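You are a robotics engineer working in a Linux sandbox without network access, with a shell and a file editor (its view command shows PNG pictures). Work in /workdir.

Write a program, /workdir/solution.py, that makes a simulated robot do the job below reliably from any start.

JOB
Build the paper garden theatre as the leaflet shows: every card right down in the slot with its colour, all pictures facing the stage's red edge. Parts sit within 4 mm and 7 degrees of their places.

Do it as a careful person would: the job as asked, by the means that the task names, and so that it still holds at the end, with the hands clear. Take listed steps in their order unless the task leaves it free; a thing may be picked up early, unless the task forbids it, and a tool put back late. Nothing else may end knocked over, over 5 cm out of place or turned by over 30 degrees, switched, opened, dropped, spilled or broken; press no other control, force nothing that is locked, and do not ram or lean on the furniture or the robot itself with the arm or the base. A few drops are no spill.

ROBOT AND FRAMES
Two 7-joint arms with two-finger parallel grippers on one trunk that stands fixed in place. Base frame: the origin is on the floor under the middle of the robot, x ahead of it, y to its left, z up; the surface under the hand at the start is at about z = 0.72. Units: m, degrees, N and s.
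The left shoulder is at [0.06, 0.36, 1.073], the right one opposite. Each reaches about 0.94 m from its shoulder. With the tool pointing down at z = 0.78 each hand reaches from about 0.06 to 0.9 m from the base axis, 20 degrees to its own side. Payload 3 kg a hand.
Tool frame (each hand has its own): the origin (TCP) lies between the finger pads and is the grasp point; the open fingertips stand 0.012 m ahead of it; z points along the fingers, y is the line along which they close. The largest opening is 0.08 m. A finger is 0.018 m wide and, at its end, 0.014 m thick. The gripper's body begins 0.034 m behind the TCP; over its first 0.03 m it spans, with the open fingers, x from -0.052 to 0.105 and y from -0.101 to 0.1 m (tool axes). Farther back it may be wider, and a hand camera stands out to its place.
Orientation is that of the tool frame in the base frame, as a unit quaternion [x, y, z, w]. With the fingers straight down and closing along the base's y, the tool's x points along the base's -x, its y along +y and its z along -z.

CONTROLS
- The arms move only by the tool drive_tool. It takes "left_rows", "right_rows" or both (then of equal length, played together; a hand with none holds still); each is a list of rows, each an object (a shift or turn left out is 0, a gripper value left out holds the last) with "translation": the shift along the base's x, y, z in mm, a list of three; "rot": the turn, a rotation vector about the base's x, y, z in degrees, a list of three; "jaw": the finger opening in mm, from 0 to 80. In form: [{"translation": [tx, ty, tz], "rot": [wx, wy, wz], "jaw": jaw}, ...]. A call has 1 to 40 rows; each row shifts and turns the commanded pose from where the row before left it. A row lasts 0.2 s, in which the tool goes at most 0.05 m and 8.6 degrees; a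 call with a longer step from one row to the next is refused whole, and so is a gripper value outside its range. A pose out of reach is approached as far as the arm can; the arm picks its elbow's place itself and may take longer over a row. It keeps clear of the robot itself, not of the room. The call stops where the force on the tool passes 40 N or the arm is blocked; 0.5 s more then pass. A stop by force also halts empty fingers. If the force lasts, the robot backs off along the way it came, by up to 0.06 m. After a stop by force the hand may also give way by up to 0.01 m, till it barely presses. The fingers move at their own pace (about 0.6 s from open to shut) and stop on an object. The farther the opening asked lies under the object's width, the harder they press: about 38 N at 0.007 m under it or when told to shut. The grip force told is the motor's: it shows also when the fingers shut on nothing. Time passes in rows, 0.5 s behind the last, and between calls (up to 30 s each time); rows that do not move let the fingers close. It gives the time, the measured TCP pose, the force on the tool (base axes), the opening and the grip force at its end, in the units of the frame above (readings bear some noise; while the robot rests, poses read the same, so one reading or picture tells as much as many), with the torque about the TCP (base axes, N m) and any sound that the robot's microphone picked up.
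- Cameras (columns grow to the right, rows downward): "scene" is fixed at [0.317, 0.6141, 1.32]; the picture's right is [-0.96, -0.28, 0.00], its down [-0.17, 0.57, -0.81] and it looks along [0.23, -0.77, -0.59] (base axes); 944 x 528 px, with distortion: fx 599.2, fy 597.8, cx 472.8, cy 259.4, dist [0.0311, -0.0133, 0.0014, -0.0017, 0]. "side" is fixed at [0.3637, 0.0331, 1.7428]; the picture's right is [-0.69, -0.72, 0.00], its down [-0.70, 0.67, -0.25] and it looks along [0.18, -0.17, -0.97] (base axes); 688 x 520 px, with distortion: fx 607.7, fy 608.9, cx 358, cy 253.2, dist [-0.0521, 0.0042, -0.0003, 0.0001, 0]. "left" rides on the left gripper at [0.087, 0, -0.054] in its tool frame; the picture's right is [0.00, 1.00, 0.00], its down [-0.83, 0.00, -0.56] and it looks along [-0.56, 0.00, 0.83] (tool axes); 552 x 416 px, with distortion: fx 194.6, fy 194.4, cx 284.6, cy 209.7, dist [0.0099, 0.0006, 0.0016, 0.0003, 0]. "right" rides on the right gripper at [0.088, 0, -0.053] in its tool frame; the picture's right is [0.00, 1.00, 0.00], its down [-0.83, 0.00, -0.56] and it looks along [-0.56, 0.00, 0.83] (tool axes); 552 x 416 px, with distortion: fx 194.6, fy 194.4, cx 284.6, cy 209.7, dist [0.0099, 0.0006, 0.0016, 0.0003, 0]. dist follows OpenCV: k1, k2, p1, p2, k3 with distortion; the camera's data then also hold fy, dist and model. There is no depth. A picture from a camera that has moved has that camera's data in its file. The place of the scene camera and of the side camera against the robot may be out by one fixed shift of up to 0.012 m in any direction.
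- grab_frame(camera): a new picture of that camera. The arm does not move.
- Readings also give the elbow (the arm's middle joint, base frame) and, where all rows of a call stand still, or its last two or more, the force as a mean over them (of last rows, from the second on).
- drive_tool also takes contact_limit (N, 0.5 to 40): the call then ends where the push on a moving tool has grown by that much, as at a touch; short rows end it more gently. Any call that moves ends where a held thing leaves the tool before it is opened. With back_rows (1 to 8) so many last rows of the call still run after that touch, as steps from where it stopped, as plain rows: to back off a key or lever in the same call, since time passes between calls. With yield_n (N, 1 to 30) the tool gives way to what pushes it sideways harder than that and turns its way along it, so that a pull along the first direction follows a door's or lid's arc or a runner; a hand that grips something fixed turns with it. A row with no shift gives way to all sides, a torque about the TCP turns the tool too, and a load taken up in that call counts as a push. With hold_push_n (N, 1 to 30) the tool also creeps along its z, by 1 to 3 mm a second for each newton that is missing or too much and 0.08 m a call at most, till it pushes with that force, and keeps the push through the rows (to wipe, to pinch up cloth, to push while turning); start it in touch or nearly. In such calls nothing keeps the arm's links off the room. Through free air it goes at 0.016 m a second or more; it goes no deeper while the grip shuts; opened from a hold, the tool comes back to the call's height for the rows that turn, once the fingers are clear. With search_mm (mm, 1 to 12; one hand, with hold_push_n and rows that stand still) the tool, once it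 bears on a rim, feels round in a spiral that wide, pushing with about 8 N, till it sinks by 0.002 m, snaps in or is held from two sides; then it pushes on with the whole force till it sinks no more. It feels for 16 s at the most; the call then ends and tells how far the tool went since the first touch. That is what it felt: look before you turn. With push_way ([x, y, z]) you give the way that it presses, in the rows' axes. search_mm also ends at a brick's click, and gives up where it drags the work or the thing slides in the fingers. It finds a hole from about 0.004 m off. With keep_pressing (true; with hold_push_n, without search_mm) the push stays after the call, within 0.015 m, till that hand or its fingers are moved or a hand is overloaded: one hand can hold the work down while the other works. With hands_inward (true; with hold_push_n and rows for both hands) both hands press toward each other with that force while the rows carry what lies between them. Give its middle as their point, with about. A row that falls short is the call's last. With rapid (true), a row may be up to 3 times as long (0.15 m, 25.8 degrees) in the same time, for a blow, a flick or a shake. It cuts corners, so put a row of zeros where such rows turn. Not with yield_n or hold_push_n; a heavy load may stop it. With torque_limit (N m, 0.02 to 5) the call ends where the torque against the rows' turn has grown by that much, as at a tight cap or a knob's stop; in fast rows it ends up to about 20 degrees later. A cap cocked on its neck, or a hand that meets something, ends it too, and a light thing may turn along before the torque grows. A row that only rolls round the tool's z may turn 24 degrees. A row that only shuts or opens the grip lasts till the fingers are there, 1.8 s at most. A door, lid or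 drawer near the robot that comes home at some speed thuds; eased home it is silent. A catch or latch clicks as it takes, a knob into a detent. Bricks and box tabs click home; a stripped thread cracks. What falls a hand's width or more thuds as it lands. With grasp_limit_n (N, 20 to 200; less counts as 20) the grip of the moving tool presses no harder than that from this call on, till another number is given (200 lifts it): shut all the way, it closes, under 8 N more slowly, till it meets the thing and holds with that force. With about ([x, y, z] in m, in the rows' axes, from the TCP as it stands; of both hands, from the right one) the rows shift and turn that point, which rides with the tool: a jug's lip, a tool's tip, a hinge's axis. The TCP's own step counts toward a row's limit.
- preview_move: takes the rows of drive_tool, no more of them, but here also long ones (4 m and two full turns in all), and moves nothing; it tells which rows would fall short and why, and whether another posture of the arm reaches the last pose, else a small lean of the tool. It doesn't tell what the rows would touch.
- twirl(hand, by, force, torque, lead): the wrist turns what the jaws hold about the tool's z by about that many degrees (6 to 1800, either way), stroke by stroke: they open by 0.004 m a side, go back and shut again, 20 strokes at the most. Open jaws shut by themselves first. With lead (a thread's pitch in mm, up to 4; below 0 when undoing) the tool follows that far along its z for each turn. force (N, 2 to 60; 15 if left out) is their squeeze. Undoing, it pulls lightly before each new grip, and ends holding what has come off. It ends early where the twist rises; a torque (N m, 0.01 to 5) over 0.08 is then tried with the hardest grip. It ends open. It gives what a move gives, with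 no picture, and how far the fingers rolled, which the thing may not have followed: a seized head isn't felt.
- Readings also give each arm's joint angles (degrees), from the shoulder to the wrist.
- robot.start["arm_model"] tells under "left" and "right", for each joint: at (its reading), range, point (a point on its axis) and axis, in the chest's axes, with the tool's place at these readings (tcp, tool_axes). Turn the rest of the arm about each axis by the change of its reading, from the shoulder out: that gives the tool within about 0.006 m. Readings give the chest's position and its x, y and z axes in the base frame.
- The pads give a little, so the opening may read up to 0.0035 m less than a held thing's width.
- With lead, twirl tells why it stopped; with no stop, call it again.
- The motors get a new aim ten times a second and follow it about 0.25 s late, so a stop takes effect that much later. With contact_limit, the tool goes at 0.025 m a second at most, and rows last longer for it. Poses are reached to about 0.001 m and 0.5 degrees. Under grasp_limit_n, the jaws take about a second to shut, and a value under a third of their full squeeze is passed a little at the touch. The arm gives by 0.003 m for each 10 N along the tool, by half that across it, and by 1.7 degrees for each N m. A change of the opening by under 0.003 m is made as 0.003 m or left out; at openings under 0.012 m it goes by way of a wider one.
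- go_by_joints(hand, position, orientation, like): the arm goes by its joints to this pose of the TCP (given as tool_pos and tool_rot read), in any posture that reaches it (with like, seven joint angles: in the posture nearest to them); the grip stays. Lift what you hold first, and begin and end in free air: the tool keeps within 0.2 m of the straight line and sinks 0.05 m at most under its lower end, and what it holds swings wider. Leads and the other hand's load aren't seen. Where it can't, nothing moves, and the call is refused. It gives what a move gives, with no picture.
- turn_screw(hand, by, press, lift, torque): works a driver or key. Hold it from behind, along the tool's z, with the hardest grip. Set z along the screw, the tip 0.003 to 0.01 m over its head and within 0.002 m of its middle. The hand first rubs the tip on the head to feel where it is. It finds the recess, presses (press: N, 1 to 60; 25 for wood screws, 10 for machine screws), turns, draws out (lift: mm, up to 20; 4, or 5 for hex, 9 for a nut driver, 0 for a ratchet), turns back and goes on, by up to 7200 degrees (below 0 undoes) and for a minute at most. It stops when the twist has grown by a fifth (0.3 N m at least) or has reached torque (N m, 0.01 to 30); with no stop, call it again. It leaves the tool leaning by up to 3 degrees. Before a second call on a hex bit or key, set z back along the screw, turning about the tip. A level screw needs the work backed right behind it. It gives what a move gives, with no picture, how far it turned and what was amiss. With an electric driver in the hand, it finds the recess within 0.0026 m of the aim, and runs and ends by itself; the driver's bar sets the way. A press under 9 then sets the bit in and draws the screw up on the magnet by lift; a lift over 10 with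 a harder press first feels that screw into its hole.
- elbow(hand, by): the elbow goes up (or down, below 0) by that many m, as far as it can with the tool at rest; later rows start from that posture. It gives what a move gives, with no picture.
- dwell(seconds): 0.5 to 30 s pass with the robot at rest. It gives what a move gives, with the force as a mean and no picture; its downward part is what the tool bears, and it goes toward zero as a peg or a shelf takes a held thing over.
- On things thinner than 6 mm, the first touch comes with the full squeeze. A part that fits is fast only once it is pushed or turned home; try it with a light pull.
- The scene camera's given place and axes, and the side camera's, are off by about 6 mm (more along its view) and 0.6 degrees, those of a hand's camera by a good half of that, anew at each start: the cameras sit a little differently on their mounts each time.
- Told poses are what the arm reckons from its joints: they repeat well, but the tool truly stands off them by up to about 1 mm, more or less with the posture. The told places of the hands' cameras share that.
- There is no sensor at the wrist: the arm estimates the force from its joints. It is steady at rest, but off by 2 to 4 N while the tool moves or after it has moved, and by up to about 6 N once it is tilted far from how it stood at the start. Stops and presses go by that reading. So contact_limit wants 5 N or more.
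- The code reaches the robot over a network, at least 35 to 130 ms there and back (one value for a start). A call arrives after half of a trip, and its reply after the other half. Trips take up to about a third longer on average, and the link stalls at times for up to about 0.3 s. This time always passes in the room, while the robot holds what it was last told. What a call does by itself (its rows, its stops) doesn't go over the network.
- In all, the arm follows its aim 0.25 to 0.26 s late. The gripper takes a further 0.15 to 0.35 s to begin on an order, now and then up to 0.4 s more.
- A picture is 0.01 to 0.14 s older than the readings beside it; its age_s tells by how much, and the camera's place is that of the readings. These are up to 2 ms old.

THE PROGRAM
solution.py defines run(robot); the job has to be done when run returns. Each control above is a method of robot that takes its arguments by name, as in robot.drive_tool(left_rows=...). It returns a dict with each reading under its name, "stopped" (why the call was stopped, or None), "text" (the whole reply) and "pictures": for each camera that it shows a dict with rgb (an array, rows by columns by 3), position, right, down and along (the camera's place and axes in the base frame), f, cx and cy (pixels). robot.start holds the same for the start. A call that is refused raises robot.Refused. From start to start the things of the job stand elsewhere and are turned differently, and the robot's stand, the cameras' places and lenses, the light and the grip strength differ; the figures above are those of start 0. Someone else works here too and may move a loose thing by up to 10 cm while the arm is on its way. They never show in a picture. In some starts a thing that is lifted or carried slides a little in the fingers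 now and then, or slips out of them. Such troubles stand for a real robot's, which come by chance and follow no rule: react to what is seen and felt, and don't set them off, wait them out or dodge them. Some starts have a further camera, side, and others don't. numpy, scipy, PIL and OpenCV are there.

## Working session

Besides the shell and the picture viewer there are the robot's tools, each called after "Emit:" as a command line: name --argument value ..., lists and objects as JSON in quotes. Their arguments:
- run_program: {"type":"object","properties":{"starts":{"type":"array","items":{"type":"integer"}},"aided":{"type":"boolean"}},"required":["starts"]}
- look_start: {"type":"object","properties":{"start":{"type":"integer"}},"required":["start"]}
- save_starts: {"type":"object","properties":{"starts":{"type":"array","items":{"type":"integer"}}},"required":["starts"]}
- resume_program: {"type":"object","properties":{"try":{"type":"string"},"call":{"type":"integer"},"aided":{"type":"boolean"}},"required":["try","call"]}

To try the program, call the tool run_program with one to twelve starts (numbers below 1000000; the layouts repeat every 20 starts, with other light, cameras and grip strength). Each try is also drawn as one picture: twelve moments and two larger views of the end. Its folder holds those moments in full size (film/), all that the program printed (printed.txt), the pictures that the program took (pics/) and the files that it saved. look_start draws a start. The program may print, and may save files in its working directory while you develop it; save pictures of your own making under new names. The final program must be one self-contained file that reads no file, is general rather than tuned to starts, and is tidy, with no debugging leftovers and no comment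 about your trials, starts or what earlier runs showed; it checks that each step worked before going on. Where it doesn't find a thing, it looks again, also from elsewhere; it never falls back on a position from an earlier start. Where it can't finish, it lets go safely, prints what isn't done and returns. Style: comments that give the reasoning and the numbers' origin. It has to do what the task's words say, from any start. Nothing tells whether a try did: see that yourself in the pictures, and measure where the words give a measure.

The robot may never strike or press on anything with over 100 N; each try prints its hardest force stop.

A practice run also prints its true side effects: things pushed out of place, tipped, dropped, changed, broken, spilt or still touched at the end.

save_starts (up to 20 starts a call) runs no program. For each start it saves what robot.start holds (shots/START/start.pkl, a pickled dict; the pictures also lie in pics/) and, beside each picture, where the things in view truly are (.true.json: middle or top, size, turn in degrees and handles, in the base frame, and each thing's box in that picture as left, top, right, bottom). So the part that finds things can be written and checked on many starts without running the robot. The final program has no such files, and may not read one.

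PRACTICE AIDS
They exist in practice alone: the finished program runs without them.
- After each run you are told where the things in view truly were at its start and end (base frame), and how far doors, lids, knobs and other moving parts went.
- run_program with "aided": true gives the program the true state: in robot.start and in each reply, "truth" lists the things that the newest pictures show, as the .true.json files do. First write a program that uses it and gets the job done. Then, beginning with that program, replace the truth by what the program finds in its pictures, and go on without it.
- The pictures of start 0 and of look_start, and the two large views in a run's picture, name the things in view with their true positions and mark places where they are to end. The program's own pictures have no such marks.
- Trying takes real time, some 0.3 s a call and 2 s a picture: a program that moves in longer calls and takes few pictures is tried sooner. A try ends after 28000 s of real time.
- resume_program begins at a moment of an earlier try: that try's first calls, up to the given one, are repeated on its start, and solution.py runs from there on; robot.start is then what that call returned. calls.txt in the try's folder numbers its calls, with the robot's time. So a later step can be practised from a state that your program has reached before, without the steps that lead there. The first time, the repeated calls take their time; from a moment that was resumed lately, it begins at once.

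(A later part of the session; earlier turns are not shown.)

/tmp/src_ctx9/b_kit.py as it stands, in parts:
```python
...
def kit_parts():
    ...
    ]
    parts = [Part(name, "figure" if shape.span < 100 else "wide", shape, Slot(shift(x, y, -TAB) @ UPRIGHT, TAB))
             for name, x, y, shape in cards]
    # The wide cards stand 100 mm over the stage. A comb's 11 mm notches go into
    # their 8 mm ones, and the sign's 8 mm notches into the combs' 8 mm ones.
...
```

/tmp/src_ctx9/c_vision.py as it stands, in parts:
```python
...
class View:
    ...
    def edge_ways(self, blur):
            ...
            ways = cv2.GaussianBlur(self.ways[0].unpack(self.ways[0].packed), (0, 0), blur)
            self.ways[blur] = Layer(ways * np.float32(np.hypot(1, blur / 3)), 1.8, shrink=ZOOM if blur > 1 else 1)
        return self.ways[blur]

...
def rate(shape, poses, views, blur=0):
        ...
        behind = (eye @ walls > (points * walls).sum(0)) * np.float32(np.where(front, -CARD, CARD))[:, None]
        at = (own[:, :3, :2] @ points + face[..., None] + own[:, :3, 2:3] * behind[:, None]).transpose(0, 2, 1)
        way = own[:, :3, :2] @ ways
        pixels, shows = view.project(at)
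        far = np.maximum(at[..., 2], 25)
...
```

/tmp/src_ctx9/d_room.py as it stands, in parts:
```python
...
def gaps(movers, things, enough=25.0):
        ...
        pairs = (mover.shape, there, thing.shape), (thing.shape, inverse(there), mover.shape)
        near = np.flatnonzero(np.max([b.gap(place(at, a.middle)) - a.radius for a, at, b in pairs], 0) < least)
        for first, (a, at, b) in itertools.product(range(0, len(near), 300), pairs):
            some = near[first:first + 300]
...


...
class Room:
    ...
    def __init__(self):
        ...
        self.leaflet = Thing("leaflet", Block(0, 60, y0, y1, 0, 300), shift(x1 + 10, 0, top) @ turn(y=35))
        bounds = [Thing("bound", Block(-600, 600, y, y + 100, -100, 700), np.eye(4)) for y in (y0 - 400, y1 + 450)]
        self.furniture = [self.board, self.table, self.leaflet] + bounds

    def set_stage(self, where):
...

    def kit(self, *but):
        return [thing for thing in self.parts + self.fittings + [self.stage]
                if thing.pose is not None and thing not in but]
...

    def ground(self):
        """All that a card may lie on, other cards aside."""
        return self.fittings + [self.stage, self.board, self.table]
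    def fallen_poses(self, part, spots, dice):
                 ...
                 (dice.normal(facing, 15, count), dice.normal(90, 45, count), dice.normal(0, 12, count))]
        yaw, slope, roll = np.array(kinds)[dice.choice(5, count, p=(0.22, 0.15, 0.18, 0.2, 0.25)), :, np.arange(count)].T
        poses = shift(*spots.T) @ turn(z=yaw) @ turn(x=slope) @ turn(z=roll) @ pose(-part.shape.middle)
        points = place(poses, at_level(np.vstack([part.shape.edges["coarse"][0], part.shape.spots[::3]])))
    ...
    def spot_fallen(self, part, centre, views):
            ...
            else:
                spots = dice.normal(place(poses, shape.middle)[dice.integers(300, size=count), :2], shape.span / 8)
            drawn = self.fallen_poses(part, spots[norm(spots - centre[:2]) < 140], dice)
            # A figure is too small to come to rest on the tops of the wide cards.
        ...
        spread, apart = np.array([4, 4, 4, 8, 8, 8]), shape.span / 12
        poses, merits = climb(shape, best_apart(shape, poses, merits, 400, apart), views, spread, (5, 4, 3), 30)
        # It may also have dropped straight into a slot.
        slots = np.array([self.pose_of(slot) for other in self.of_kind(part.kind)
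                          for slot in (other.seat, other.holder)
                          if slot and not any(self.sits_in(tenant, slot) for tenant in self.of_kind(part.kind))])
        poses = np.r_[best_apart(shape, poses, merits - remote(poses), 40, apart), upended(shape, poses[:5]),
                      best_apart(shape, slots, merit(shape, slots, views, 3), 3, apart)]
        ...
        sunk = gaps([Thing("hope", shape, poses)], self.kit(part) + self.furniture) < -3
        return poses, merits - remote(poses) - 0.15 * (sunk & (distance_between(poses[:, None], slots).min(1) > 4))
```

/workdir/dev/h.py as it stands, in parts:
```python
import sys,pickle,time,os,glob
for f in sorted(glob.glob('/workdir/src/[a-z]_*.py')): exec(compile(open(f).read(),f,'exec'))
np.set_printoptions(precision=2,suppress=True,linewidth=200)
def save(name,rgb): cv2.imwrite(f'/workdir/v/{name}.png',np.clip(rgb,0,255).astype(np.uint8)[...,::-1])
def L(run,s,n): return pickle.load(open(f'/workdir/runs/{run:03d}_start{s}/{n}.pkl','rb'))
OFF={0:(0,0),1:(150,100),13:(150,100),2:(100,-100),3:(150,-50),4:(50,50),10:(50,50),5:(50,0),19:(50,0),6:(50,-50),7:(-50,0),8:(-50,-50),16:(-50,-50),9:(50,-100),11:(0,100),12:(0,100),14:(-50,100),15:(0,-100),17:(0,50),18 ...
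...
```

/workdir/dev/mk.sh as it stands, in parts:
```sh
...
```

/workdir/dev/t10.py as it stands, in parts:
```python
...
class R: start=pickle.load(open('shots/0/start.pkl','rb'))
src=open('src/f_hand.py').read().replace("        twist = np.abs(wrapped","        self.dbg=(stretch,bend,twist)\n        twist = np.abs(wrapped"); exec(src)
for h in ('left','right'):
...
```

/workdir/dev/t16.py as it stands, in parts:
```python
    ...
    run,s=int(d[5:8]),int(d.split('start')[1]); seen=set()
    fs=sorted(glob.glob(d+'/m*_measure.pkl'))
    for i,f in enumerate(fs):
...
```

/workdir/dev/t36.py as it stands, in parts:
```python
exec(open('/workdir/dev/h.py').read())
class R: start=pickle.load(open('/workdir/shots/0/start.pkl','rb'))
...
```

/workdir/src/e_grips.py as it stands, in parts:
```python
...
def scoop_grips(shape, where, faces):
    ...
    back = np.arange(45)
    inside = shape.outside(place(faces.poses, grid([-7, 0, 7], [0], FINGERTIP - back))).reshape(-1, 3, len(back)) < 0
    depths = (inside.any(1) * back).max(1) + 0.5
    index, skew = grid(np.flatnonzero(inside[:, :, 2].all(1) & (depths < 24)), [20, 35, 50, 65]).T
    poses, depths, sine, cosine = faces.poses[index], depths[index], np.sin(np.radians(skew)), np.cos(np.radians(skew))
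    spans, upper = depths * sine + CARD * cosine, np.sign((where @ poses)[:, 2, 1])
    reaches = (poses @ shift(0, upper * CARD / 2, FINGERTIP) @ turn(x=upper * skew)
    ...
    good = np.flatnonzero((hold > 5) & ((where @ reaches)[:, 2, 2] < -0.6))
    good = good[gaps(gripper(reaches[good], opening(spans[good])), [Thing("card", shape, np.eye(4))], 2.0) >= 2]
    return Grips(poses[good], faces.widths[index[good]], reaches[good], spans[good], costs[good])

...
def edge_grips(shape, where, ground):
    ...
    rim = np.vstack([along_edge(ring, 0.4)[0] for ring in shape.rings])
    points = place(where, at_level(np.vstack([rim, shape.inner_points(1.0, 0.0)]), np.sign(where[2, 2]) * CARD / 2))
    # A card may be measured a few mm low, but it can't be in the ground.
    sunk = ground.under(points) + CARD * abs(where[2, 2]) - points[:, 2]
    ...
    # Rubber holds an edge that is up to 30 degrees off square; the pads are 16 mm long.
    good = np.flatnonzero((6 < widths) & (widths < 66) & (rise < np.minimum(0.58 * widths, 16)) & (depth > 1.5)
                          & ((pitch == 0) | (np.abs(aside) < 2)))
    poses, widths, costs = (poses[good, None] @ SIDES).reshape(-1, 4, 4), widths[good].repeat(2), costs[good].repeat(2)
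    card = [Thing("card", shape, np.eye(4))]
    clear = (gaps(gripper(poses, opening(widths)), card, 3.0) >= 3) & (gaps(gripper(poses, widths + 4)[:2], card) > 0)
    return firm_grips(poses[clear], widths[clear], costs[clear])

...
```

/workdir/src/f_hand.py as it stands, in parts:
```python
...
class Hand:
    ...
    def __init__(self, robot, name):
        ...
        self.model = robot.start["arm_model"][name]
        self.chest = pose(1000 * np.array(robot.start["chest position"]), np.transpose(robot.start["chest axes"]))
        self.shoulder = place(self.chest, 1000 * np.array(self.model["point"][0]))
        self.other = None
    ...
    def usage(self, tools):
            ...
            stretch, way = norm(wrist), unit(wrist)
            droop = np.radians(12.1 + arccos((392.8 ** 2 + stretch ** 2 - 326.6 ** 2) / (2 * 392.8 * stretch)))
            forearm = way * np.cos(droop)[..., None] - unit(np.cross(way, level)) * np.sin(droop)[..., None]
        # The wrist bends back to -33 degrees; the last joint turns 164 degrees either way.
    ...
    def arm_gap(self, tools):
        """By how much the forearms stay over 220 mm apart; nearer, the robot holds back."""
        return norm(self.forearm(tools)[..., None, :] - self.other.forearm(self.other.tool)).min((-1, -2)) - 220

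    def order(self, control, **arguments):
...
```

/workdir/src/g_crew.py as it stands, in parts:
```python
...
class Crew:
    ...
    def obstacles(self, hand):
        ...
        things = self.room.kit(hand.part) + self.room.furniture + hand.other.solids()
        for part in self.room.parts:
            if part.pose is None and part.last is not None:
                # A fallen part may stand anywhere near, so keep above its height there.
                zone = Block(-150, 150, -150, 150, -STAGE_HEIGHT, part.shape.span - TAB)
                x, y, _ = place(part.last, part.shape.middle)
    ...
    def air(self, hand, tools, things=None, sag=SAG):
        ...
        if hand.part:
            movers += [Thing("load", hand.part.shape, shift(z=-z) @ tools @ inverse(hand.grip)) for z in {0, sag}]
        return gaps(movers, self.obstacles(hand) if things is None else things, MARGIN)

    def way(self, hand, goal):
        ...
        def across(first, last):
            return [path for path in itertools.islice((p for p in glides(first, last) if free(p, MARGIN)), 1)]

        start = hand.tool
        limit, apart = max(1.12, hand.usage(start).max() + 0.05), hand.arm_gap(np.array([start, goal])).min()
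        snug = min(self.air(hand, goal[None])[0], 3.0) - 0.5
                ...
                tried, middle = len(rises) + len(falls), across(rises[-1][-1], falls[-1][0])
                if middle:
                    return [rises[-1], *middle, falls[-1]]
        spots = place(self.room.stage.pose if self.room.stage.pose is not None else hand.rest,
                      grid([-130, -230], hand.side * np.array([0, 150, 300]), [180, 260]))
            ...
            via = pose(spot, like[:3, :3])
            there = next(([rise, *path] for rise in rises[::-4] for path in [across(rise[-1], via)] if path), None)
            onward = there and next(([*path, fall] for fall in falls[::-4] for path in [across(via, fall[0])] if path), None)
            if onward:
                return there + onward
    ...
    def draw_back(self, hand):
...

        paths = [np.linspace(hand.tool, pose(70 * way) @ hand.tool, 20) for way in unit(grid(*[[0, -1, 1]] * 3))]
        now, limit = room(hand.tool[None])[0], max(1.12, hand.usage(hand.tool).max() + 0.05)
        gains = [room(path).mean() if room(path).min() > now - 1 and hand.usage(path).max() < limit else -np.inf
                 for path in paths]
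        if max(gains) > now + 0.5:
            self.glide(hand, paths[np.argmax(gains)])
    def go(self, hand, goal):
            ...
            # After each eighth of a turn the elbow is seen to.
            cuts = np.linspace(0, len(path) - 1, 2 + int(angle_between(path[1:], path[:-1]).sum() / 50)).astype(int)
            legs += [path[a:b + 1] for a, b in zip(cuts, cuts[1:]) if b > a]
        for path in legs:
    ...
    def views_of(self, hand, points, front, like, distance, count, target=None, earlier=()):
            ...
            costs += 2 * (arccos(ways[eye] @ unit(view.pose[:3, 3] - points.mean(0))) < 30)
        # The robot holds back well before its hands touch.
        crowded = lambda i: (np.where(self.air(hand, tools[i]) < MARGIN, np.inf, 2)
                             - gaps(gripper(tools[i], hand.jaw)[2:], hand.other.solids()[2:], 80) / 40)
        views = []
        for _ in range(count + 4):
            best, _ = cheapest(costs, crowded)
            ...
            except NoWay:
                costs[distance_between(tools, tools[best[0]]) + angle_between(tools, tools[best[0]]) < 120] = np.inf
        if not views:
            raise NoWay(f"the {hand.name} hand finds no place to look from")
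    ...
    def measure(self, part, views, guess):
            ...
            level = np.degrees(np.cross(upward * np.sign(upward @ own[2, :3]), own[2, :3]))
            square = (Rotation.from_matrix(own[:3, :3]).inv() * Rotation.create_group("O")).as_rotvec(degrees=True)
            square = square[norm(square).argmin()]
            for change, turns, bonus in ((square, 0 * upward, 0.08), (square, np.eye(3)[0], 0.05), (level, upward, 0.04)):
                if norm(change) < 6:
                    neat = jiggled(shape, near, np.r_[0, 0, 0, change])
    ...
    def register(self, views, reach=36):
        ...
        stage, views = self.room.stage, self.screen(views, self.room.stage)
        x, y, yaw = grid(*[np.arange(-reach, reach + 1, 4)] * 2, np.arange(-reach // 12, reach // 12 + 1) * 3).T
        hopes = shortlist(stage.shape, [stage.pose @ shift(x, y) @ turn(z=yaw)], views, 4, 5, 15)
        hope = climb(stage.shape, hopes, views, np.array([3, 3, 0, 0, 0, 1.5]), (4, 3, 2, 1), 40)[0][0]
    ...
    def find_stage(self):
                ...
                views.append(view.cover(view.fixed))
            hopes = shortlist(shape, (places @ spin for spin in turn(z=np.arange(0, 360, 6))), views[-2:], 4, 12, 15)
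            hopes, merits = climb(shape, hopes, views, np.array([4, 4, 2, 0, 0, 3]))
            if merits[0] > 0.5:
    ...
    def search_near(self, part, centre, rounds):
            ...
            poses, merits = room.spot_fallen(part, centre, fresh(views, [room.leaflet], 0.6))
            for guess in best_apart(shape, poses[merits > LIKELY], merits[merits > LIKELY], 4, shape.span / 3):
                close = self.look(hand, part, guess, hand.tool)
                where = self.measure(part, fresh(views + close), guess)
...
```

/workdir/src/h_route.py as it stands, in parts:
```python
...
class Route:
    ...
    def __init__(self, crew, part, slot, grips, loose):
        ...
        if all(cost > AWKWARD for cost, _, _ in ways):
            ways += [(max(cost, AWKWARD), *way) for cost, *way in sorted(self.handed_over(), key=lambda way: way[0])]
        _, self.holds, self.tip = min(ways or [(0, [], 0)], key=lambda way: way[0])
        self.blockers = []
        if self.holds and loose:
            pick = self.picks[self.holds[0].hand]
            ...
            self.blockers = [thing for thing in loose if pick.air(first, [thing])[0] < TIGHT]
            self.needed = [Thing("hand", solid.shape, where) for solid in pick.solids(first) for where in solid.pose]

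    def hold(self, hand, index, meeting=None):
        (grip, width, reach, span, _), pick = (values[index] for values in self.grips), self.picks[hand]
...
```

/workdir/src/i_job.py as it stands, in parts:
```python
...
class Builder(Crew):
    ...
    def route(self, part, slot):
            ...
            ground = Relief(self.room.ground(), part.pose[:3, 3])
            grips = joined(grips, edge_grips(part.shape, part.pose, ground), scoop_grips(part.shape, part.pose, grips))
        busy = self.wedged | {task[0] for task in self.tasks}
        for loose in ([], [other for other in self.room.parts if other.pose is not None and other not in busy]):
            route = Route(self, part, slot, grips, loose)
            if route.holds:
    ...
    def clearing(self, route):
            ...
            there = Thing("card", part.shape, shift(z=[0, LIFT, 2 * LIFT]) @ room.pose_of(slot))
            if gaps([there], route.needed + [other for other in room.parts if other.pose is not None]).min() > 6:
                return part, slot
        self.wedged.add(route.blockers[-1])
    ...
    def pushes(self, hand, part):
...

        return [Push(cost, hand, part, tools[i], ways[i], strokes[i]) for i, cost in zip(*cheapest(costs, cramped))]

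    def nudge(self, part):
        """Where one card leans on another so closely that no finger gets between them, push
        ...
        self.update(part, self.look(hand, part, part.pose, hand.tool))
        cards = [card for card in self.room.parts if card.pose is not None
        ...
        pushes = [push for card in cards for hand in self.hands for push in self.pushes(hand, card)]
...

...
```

```bash
cd /workdir && dev/mk.sh && cp solution.py /tmp/before_wrap.py && cat > /tmp/e2.py <<'E'
exec(open('/workdir/dev/ed.py').read())
ed('b_kit.py',
'''    parts = [Part(name, "figure" if shape.span < 100 else "wide", shape, Slot(shift(x, y, -TAB) @ UPRIGHT, TAB))
''','''    parts = [Part(name, "figure" if shape.span < 100 else "wide", shape,
                  Slot(shift(x, y, -TAB) @ UPRIGHT, TAB))
''')
ed('c_vision.py',
'''Layer(ways * np.float32(np.hypot(1, blur / 3)), 1.8, shrink=ZOOM if blur > 1 else 1)''',
'''Layer(ways * np.float32(np.hypot(1, blur / 3)), 1.8,
                                    shrink=ZOOM if blur > 1 else 1)''',
'''        at = (own[:, :3, :2] @ points + face[..., None] + own[:, :3, 2:3] * behind[:, None]).transpose(0, 2, 1)
''','''        at = (own[:, :3, :2] @ points + face[..., None]
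              + own[:, :3, 2:3] * behind[:, None]).transpose(0, 2, 1)
''')
ed('d_room.py',
'''        near = np.flatnonzero(np.max([b.gap(place(at, a.middle)) - a.radius for a, at, b in pairs], 0) < least)
''','''        at_least = np.max([b.gap(place(at, a.middle)) - a.radius for a, at, b in pairs], 0)
        near = np.flatnonzero(at_least < least)
''',
'''        bounds = [Thing("bound", Block(-600, 600, y, y + 100, -100, 700), np.eye(4)) for y in (y0 - 400, y1 + 450)]
''','''        bounds = [Thing("bound", Block(-600, 600, y, y + 100, -100, 700), np.eye(4))
                  for y in (y0 - 400, y1 + 450)]
''',
'''        yaw, slope, roll = np.array(kinds)[dice.choice(5, count, p=(0.22, 0.15, 0.18, 0.2, 0.25)), :, np.arange(count)].T
''','''        chosen = dice.choice(5, count, p=(0.22, 0.15, 0.18, 0.2, 0.25))
        yaw, slope, roll = np.array(kinds)[chosen, :, np.arange(count)].T
''',
'''                spots = dice.normal(place(poses, shape.middle)[dice.integers(300, size=count), :2], shape.span / 8)
''','''                leads = place(poses, shape.middle)[dice.integers(300, size=count), :2]
                spots = dice.normal(leads, shape.span / 8)
''',
'''        poses, merits = climb(shape, best_apart(shape, poses, merits, 400, apart), views, spread, (5, 4, 3), 30)
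''','''        poses = best_apart(shape, poses, merits, 400, apart)
        poses, merits = climb(shape, poses, views, spread, (5, 4, 3), 30)
''',
'''        slots = np.array([self.pose_of(slot) for other in self.of_kind(part.kind)
                          for slot in (other.seat, other.holder)
                          if slot and not any(self.sits_in(tenant, slot) for tenant in self.of_kind(part.kind))])
''','''        group = self.of_kind(part.kind)
        slots = np.array([self.pose_of(slot) for other in group for slot in (other.seat, other.holder)
                          if slot and not any(self.sits_in(tenant, slot) for tenant in group)])
''',
'''        return poses, merits - remote(poses) - 0.15 * (sunk & (distance_between(poses[:, None], slots).min(1) > 4))
''','''        sunk &= distance_between(poses[:, None], slots).min(1) > 4
        return poses, merits - remote(poses) - 0.15 * sunk
''')
ed('e_grips.py',
'''    inside = shape.outside(place(faces.poses, grid([-7, 0, 7], [0], FINGERTIP - back))).reshape(-1, 3, len(back)) < 0
''','''    lines = place(faces.poses, grid([-7, 0, 7], [0], FINGERTIP - back))
    inside = shape.outside(lines).reshape(-1, 3, len(back)) < 0
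''',
'''    poses, depths, sine, cosine = faces.poses[index], depths[index], np.sin(np.radians(skew)), np.cos(np.radians(skew))
''','''    poses, depths = faces.poses[index], depths[index]
    sine, cosine = np.sin(np.radians(skew)), np.cos(np.radians(skew))
''',
'''    good = good[gaps(gripper(reaches[good], opening(spans[good])), [Thing("card", shape, np.eye(4))], 2.0) >= 2]
''','''    card = [Thing("card", shape, np.eye(4))]
    good = good[gaps(gripper(reaches[good], opening(spans[good])), card, 2.0) >= 2]
''',
'''    points = place(where, at_level(np.vstack([rim, shape.inner_points(1.0, 0.0)]), np.sign(where[2, 2]) * CARD / 2))
''','''    face = np.vstack([rim, shape.inner_points(1.0, 0.0)])
    points = place(where, at_level(face, np.sign(where[2, 2]) * CARD / 2))
''',
'''    good = np.flatnonzero((6 < widths) & (widths < 66) & (rise < np.minimum(0.58 * widths, 16)) & (depth > 1.5)
                          & ((pitch == 0) | (np.abs(aside) < 2)))
    poses, widths, costs = (poses[good, None] @ SIDES).reshape(-1, 4, 4), widths[good].repeat(2), costs[good].repeat(2)
''','''    good = np.flatnonzero((6 < widths) & (widths < 66) & (rise < np.minimum(0.58 * widths, 16))
                          & (depth > 1.5) & ((pitch == 0) | (np.abs(aside) < 2)))
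    poses = (poses[good, None] @ SIDES).reshape(-1, 4, 4)
    widths, costs = widths[good].repeat(2), costs[good].repeat(2)
''',
'''    clear = (gaps(gripper(poses, opening(widths)), card, 3.0) >= 3) & (gaps(gripper(poses, widths + 4)[:2], card) > 0)
''','''    clear = ((gaps(gripper(poses, opening(widths)), card, 3.0) >= 3)
             & (gaps(gripper(poses, widths + 4)[:2], card) > 0))
''')
ed('f_hand.py',
'''pose(1000 * np.array(robot.start["chest position"]), np.transpose(robot.start["chest axes"]))''',
'''pose(1000 * np.array(robot.start["chest position"]),
                          np.transpose(robot.start["chest axes"]))''',
'''            droop = np.radians(12.1 + arccos((392.8 ** 2 + stretch ** 2 - 326.6 ** 2) / (2 * 392.8 * stretch)))
''','''            corner = arccos((392.8 ** 2 + stretch ** 2 - 326.6 ** 2) / (2 * 392.8 * stretch))
            droop = np.radians(12.1 + corner)
''',
'''        return norm(self.forearm(tools)[..., None, :] - self.other.forearm(self.other.tool)).min((-1, -2)) - 220
''','''        apart = norm(self.forearm(tools)[..., None, :] - self.other.forearm(self.other.tool))
        return apart.min((-1, -2)) - 220
''')
ed('g_crew.py',
'''            movers += [Thing("load", hand.part.shape, shift(z=-z) @ tools @ inverse(hand.grip)) for z in {0, sag}]
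''','''            movers += [Thing("load", hand.part.shape, shift(z=-z) @ tools @ inverse(hand.grip))
                       for z in {0, sag}]
''',
'''            return [path for path in itertools.islice((p for p in glides(first, last) if free(p, MARGIN)), 1)]
''','''            return next((path for path in glides(first, last) if free(path, MARGIN)), None)
''',
'''                if middle:
                    return [rises[-1], *middle, falls[-1]]
''','''                if middle is not None:
                    return [rises[-1], middle, falls[-1]]
''',
'''            there = next(([rise, *path] for rise in rises[::-4] for path in [across(rise[-1], via)] if path), None)
            onward = there and next(([*path, fall] for fall in falls[::-4] for path in [across(via, fall[0])] if path), None)
''','''            there = first_whole([rise, across(rise[-1], via)] for rise in rises[::-4])
            onward = there and first_whole([across(via, fall[0]), fall] for fall in falls[::-4])
''',
'''        start = hand.tool
        limit, apart =''','''        def first_whole(ways):
            return next((legs for legs in ways if all(leg is not None for leg in legs)), None)

        start = hand.tool
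        limit, apart =''',
'''        paths = [np.linspace(hand.tool, pose(70 * way) @ hand.tool, 20) for way in unit(grid(*[[0, -1, 1]] * 3))]
''','''        ways = unit(grid(*[[0, -1, 1]] * 3))
        paths = [np.linspace(hand.tool, pose(70 * way) @ hand.tool, 20) for way in ways]
''',
'''        gains = [room(path).mean() if room(path).min() > now - 1 and hand.usage(path).max() < limit else -np.inf
                 for path in paths]
''','''        gains = [room(path).mean() if room(path).min() > now - 1 and hand.usage(path).max() < limit
                 else -np.inf for path in paths]
''',
'''            cuts = np.linspace(0, len(path) - 1, 2 + int(angle_between(path[1:], path[:-1]).sum() / 50)).astype(int)
''','''            turned = angle_between(path[1:], path[:-1]).sum()
            cuts = np.linspace(0, len(path) - 1, 2 + int(turned / 50)).astype(int)
''',
'''        crowded = lambda i: (np.where(self.air(hand, tools[i]) < MARGIN, np.inf, 2)
                             - gaps(gripper(tools[i], hand.jaw)[2:], hand.other.solids()[2:], 80) / 40)
        views = []
''','''            return (np.where(self.air(hand, tools[i]) < MARGIN, np.inf, 2)
                    - gaps(gripper(tools[i], hand.jaw)[2:], hand.other.solids()[2:], 80) / 40)

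        views = []
''',
'''        # The robot holds back well before its hands touch.
''','''
        def crowded(i):
            """The robot holds back well before its hands touch."""
''',
'''                costs[distance_between(tools, tools[best[0]]) + angle_between(tools, tools[best[0]]) < 120] = np.inf
''','''                failed = tools[best[0]]
                costs[distance_between(tools, failed) + angle_between(tools, failed) < 120] = np.inf
''',
'''            square = (Rotation.from_matrix(own[:3, :3]).inv() * Rotation.create_group("O")).as_rotvec(degrees=True)
            square = square[norm(square).argmin()]
            for change, turns, bonus in ((square, 0 * upward, 0.08), (square, np.eye(3)[0], 0.05), (level, upward, 0.04)):
''','''            squares = Rotation.from_matrix(own[:3, :3]).inv() * Rotation.create_group("O")
            square = squares[squares.magnitude().argmin()].as_rotvec(degrees=True)
            for change, turns, bonus in ((square, 0 * upward, 0.08), (square, np.eye(3)[0], 0.05),
                                         (level, upward, 0.04)):
''',
'''        x, y, yaw = grid(*[np.arange(-reach, reach + 1, 4)] * 2, np.arange(-reach // 12, reach // 12 + 1) * 3).T
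''','''        shifts = np.arange(-reach, reach + 1, 4)
        x, y, yaw = grid(shifts, shifts, np.arange(-reach // 12, reach // 12 + 1) * 3).T
''',
'''            hopes = shortlist(shape, (places @ spin for spin in turn(z=np.arange(0, 360, 6))), views[-2:], 4, 12, 15)
''','''            spun = (places @ spin for spin in turn(z=np.arange(0, 360, 6)))
            hopes = shortlist(shape, spun, views[-2:], 4, 12, 15)
''',
'''            for guess in best_apart(shape, poses[merits > LIKELY], merits[merits > LIKELY], 4, shape.span / 3):
''','''            likely = merits > LIKELY
            for guess in best_apart(shape, poses[likely], merits[likely], 4, shape.span / 3):
''')
ed('h_route.py',
'''            ways += [(max(cost, AWKWARD), *way) for cost, *way in sorted(self.handed_over(), key=lambda way: way[0])]
''','''            ways += [(max(cost, AWKWARD), *way)
                     for cost, *way in sorted(self.handed_over(), key=lambda way: way[0])]
''',
'''            self.needed = [Thing("hand", solid.shape, where) for solid in pick.solids(first) for where in solid.pose]
''','''            self.needed = [Thing("hand", solid.shape, where)
                           for solid in pick.solids(first) for where in solid.pose]
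''',
'''        self.blockers = []
''','''        # The loose cards that are in the first hand's way, and the space that it needs.
        self.blockers, self.needed = [], []
''')
ed('i_job.py',
'''            grips = joined(grips, edge_grips(part.shape, part.pose, ground), scoop_grips(part.shape, part.pose, grips))
''','''            grips = joined(grips, edge_grips(part.shape, part.pose, ground),
                           scoop_grips(part.shape, part.pose, grips))
''',
'''        for loose in ([], [other for other in self.room.parts if other.pose is not None and other not in busy]):
''','''        for loose in ([], self.room.cards(*busy)):
''',
'''            if gaps([there], route.needed + [other for other in room.parts if other.pose is not None]).min() > 6:
''','''            if gaps([there], route.needed + room.cards()).min() > 6:
''',
'''        return [Push(cost, hand, part, tools[i], ways[i], strokes[i]) for i, cost in zip(*cheapest(costs, cramped))]
''','''        return [Push(cost, hand, part, tools[i], ways[i], strokes[i])
                for i, cost in zip(*cheapest(costs, cramped))]
''',
'''        cards = [card for card in self.room.parts if card.pose is not None
                 and (card in self.wedged or gaps([Thing("card", card.shape, card.pose[None])], [part])[0] < 10)]
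''','''        cards = [card for card in self.room.cards()
                 if card in self.wedged or gaps([Thing("card", card.shape, card.pose[None])], [part])[0] < 10]
''',
'''        lookers = [pose(np.r_[grip[:2, 3] / 2 + part.shape.middle[:2] / 2, 0], (face @ turn(z=spin))[:3, :3]) @ shift(z=-100)
                   for face in FACES for spin in range(0, 360, 90)]
''','''        between = shift(*(grip[:2, 3] + part.shape.middle[:2]) / 2)
        lookers = [between @ face @ turn(z=spin) @ shift(z=-100)
                   for face in FACES for spin in range(0, 360, 90)]
''',
'''        least, most = (width + side * (6 if width > CARD else 1.5) for width, side in ((hold.width, -1), (hold.span, 1)))
''','''        # A card's thickness is known better than the width between two of its edges.
        least, most = (width + side * (6 if width > CARD else 1.5)
                       for width, side in ((hold.width, -1), (hold.span, 1)))
''',
'''        cards = [part for part in self.room.parts if part.pose is not None and part is not hand.part]
''','''        cards = self.room.cards(hand.part)
''',
'''            paths = [np.r_[np.linspace(hand.tool, goal, 20), shift(z=np.arange(0, 120, 3)) @ goal] for goal in goals[which]]
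''','''            paths = [np.r_[np.linspace(hand.tool, goal, 20), shift(z=np.arange(0, 120, 3)) @ goal]
                     for goal in goals[which]]
''',
'''        for along, across in ((2.5, 0.7), (-2.5, -0.7), (4, -0.7), (-4, 0.7), (5.5, 0), (-5.5, 0), (1.5, 1), (-1.5, -1)):
''','''        for along, across in ((2.5, 0.7), (-2.5, -0.7), (4, -0.7), (-4, 0.7),
                              (5.5, 0), (-5.5, 0), (1.5, 1), (-1.5, -1)):
''',
'''            self.tasks = self.tasks or [(part, part.seat) for part in self.room.parts if not self.room.is_home(part)][:1]
''','''            self.tasks = self.tasks or [(part, part.seat) for part in self.room.not_home()[:1]]
''',
'''    left = [part.name for part in builder.room.parts if not builder.room.is_home(part)]
''','''    left = [part.name for part in builder.room.not_home()]
''')
ed('d_room.py','''    def kit(self, *but):
''','''    def cards(self, *but):
        """The parts whose places are known."""
        return [part for part in self.parts if part.pose is not None and part not in but]

    def kit(self, *but):
''','''    def ground(self):
''','''    def not_home(self):
        return [part for part in self.parts if not self.is_home(part)]

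    def ground(self):
''')
ed('g_crew.py','''        for part in self.room.parts:
            if part.pose is not None:
                self.room.add_holder(part)
''','''        for part in self.room.cards():
            self.room.add_holder(part)
''')
E
python3 /tmp/e2.py && dev/mk.sh && awk 'length>110{print FILENAME":"FNR": "length}' src/*.py; diff <(cat /tmp/before_wrap.py) solution.py | grep -c '^>' ; sed -n '/def way/,/raise NoWay/p' src/g_crew.py; grep -n "def crowded" -B6 -A8 src/g_crew.py
```

```text
2280 solution.py
2328 solution.py
110
    def way(self, hand, goal):
        """Legs to a pose: straight if that is free, else up, across and down, and if need
        be by way of the open space over the board's front."""
        def free(path, need, things=None):
            return (hand.usage(path).max() < limit and hand.arm_gap(path).min() >= min(apart - 5, 0)
                    and self.air(hand, path, things).min() >= need)

        def across(first, last):
            return next((path for path in glides(first, last) if free(path, MARGIN)), None)

        def first_whole(ways):
            return next((legs for legs in ways if all(leg is not None for leg in legs)), None)

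        start = hand.tool
        limit, apart = max(1.12, hand.usage(start).max() + 0.05), hand.arm_gap(np.array([start, goal])).min()
        snug = min(self.air(hand, goal[None])[0], 3.0) - 0.5
        rises, falls, tried = [start[None]], [goal[None]], None
        for level in min(start[2, 3], goal[2, 3]) + np.arange(0, 400, 10):
            rise = next(glides(start, shift(z=level - start[2, 3]) @ start))
            fall = next(glides(shift(z=level - goal[2, 3]) @ goal, goal))
            # Straight up is the way out of anywhere, unless the other hand is there.
            if level > start[2, 3] and free(rise, 2.0, hand.other.solids()):
                rises.append(rise)
            if level > goal[2, 3] and free(fall, snug):
                falls.append(fall)
            if tried != len(rises) + len(falls):
                tried, middle = len(rises) + len(falls), across(rises[-1][-1], falls[-1][0])
                if middle is not None:
                    return [rises[-1], middle, falls[-1]]
        spots = place(self.room.stage.pose if self.room.stage.pose is not None else hand.rest,
                      grid([-130, -230], hand.side * np.array([0, 150, 300]), [180, 260]))
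        for spot, like in itertools.product(spots, (start, goal)):
            via = pose(spot, like[:3, :3])
            there = first_whole([rise, across(rise[-1], via)] for rise in rises[::-4])
            onward = there and first_whole([across(via, fall[0]), fall] for fall in falls[::-4])
            if onward:
                return there + onward
        raise NoWay(f"the {hand.name} hand has no free way")
231-        tools, facing = tools[eye, kind], ways[eye] @ front
232-        worth = shown[eye, kind] ** 2 * (0.2 + np.maximum(facing, -0.8 * facing)) / far[eye]
233-        costs = hand.strain(tools) / 5 + angle_between(tools, like) / 150 - np.log(worth)
234-        for view in earlier:
235-            costs += 2 * (arccos(ways[eye] @ unit(view.pose[:3, 3] - points.mean(0))) < 30)
236-
237:        def crowded(i):
238-            """The robot holds back well before its hands touch."""
239-            return (np.where(self.air(hand, tools[i]) < MARGIN, np.inf, 2)
240-                    - gaps(gripper(tools[i], hand.jaw)[2:], hand.other.solids()[2:], 80) / 40)
241-
242-        views = []
243-        for _ in range(count + 4):
244-            best, _ = cheapest(costs, crowded)
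245-            if len(views) == count or not len(best):
```

```bash
cd /workdir && cat > dev/lint.py <<'E'
import ast,builtins,re,symtable,collections
src=open('/workdir/solution.py').read(); tree=ast.parse(src)
top=symtable.symtable(src,'s','exec'); glob={s.get_name() for s in top.get_symbols() if s.is_assigned() or s.is_imported() or s.is_namespace()}
def walk(t):
    for s in t.get_symbols():
        if s.is_global() and s.is_referenced() and s.get_name() not in glob and not hasattr(builtins,s.get_name()): print('undefined',s.get_name(),t.get_name())
        if t.get_type()=='function' and s.is_local() and s.is_assigned() and not s.is_referenced() and s.get_name()!='_' and not any(s.get_name() in [x.get_name() for x in c.get_symbols()] for c in t.get_children()): print('unused local',s.get_name(),t.get_name())
    for c in t.get_children(): walk(c)
walk(top)
uses=collections.Counter(n.id if isinstance(n,ast.Name) else n.attr for n in ast.walk(tree) if isinstance(n,(ast.Name,ast.Attribute)) and isinstance(n.ctx,ast.Load))
defs={n.name for n in ast.walk(tree) if isinstance(n,(ast.FunctionDef,ast.ClassDef))}|glob|{n.attr for n in ast.walk(tree) if isinstance(n,ast.Attribute) and isinstance(n.ctx,ast.Store)}
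print('unused',[d for d in defs if not uses[d] and not d.startswith('__')])
print([l.strip() for l in src.splitlines() if re.search(r'#.*(trial|start \d|\brun\b|tried|debug|earlier)|open\(|pickle',l)])
E
python3 dev/lint.py
cat > dev/t37.py <<'E'
import sys,glob,pickle,hashlib
which=sys.argv[1]
h=open('/workdir/dev/h.py').read().replace("for f in sorted(glob.glob('/workdir/src/[a-z]_*.py'))",f"for f in ['{which}']")
exec(h)
def H(a): return hashlib.md5(np.round(np.asarray(a,float),4).tobytes()).hexdigest()[:6]
out=[]
for run,s in ((26,163),(26,167),(25,154)):
    d=f'/workdir/runs/{run:03d}_start{s}/'
    n=int(sorted(glob.glob(d+'m*_spot.pkl'))[0].split('/m')[-1][:3])
    B,views,part,D=load(run,s,n); part.last=D['last']
    p,m=B.room.spot_fallen(part,D['centre'],[v.without(B.room.kit(part),[B.room.leaflet],0.6) for v in B.screen(views,part)]); out.append(H(p)+H(m))
    for f in sorted(glob.glob(d+'m*_measure.pkl')):
        k=int(f.split('/m')[-1][:3])
        if n<k<n+3:
            B,views,part,D=load(run,s,k); w=B.measure(part,views,D['guess']); out.append('N' if w is None else H(w))
    for f in sorted(glob.glob(d+'m*_route.pkl')):
        k=int(f.split('/m')[-1][:3]); D=pickle.load(open(f,'rb'))
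        if k>n and not D['held']:
            B,views,part,D=load(run,s,k)
            for hd in B.hands: hd.tool=hd.rest
            try: r=B.route(part,Slot(*D['slot'])); out.append(H([x.reach for x in r.holds])+str(len(r.blockers)))
            except Trouble as t: out.append('T')
            dice=np.random.default_rng(0); hd=B.hands[0]; hd.jaw=15
            for i in range(6):
                hd.tool=shift(*dice.uniform((400,-400,860),(750,100,950)))@pointing(dice.uniform(-170,170),dice.uniform(-30,30))
                goal=shift(*dice.uniform((400,-400,860),(750,100,950)))@pointing(dice.uniform(-170,170),dice.uniform(-30,30))
                try: legs=B.way(hd,goal); out.append(f'{len(legs)}'+H(np.concatenate(legs))[:3])
                except NoWay: out.append('-')
            break
print(*out)
E
(python3 dev/t37.py /tmp/before_wrap.py & python3 dev/t37.py /workdir/solution.py; wait) 2>&1 | tail -20
```

```text
unused local rim __init__
unused local camera misfit
unused local back misfit
unused local points fallen_poses
unused local limit draw_back
unused local yaw circle_stage
unused local places find_standing
unused local feet find_standing
unused local height survey
unused local views survey
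unused local fixed __init__
unused local between show
unused []
['# What has failed is tried in another way next time.']
440bb161c345 f37522 1a059f0 325c 3d90 3fd2 31d9 - 358f a9504bca3f2a 6f1cd7 675216 8928bb0 325c 3d90 3fd2 31d9 - 358f 6a9e2a761806 d774db N 952d9c0 325c 3d90 3fd2 31d9 - 358f
440bb161c345 f37522 1a059f0 325c 3d90 3fd2 31d9 - 358f a9504bca3f2a 6f1cd7 675216 8928bb0 325c 3d90 3fd2 31d9 - 358f 6a9e2a761806 d774db N 952d9c0 325c 3d90 3fd2 31d9 - 358f
```

```bash
cd /workdir && dev/mk.sh dev/wrap.py
```

```text
2442 solution.py
```

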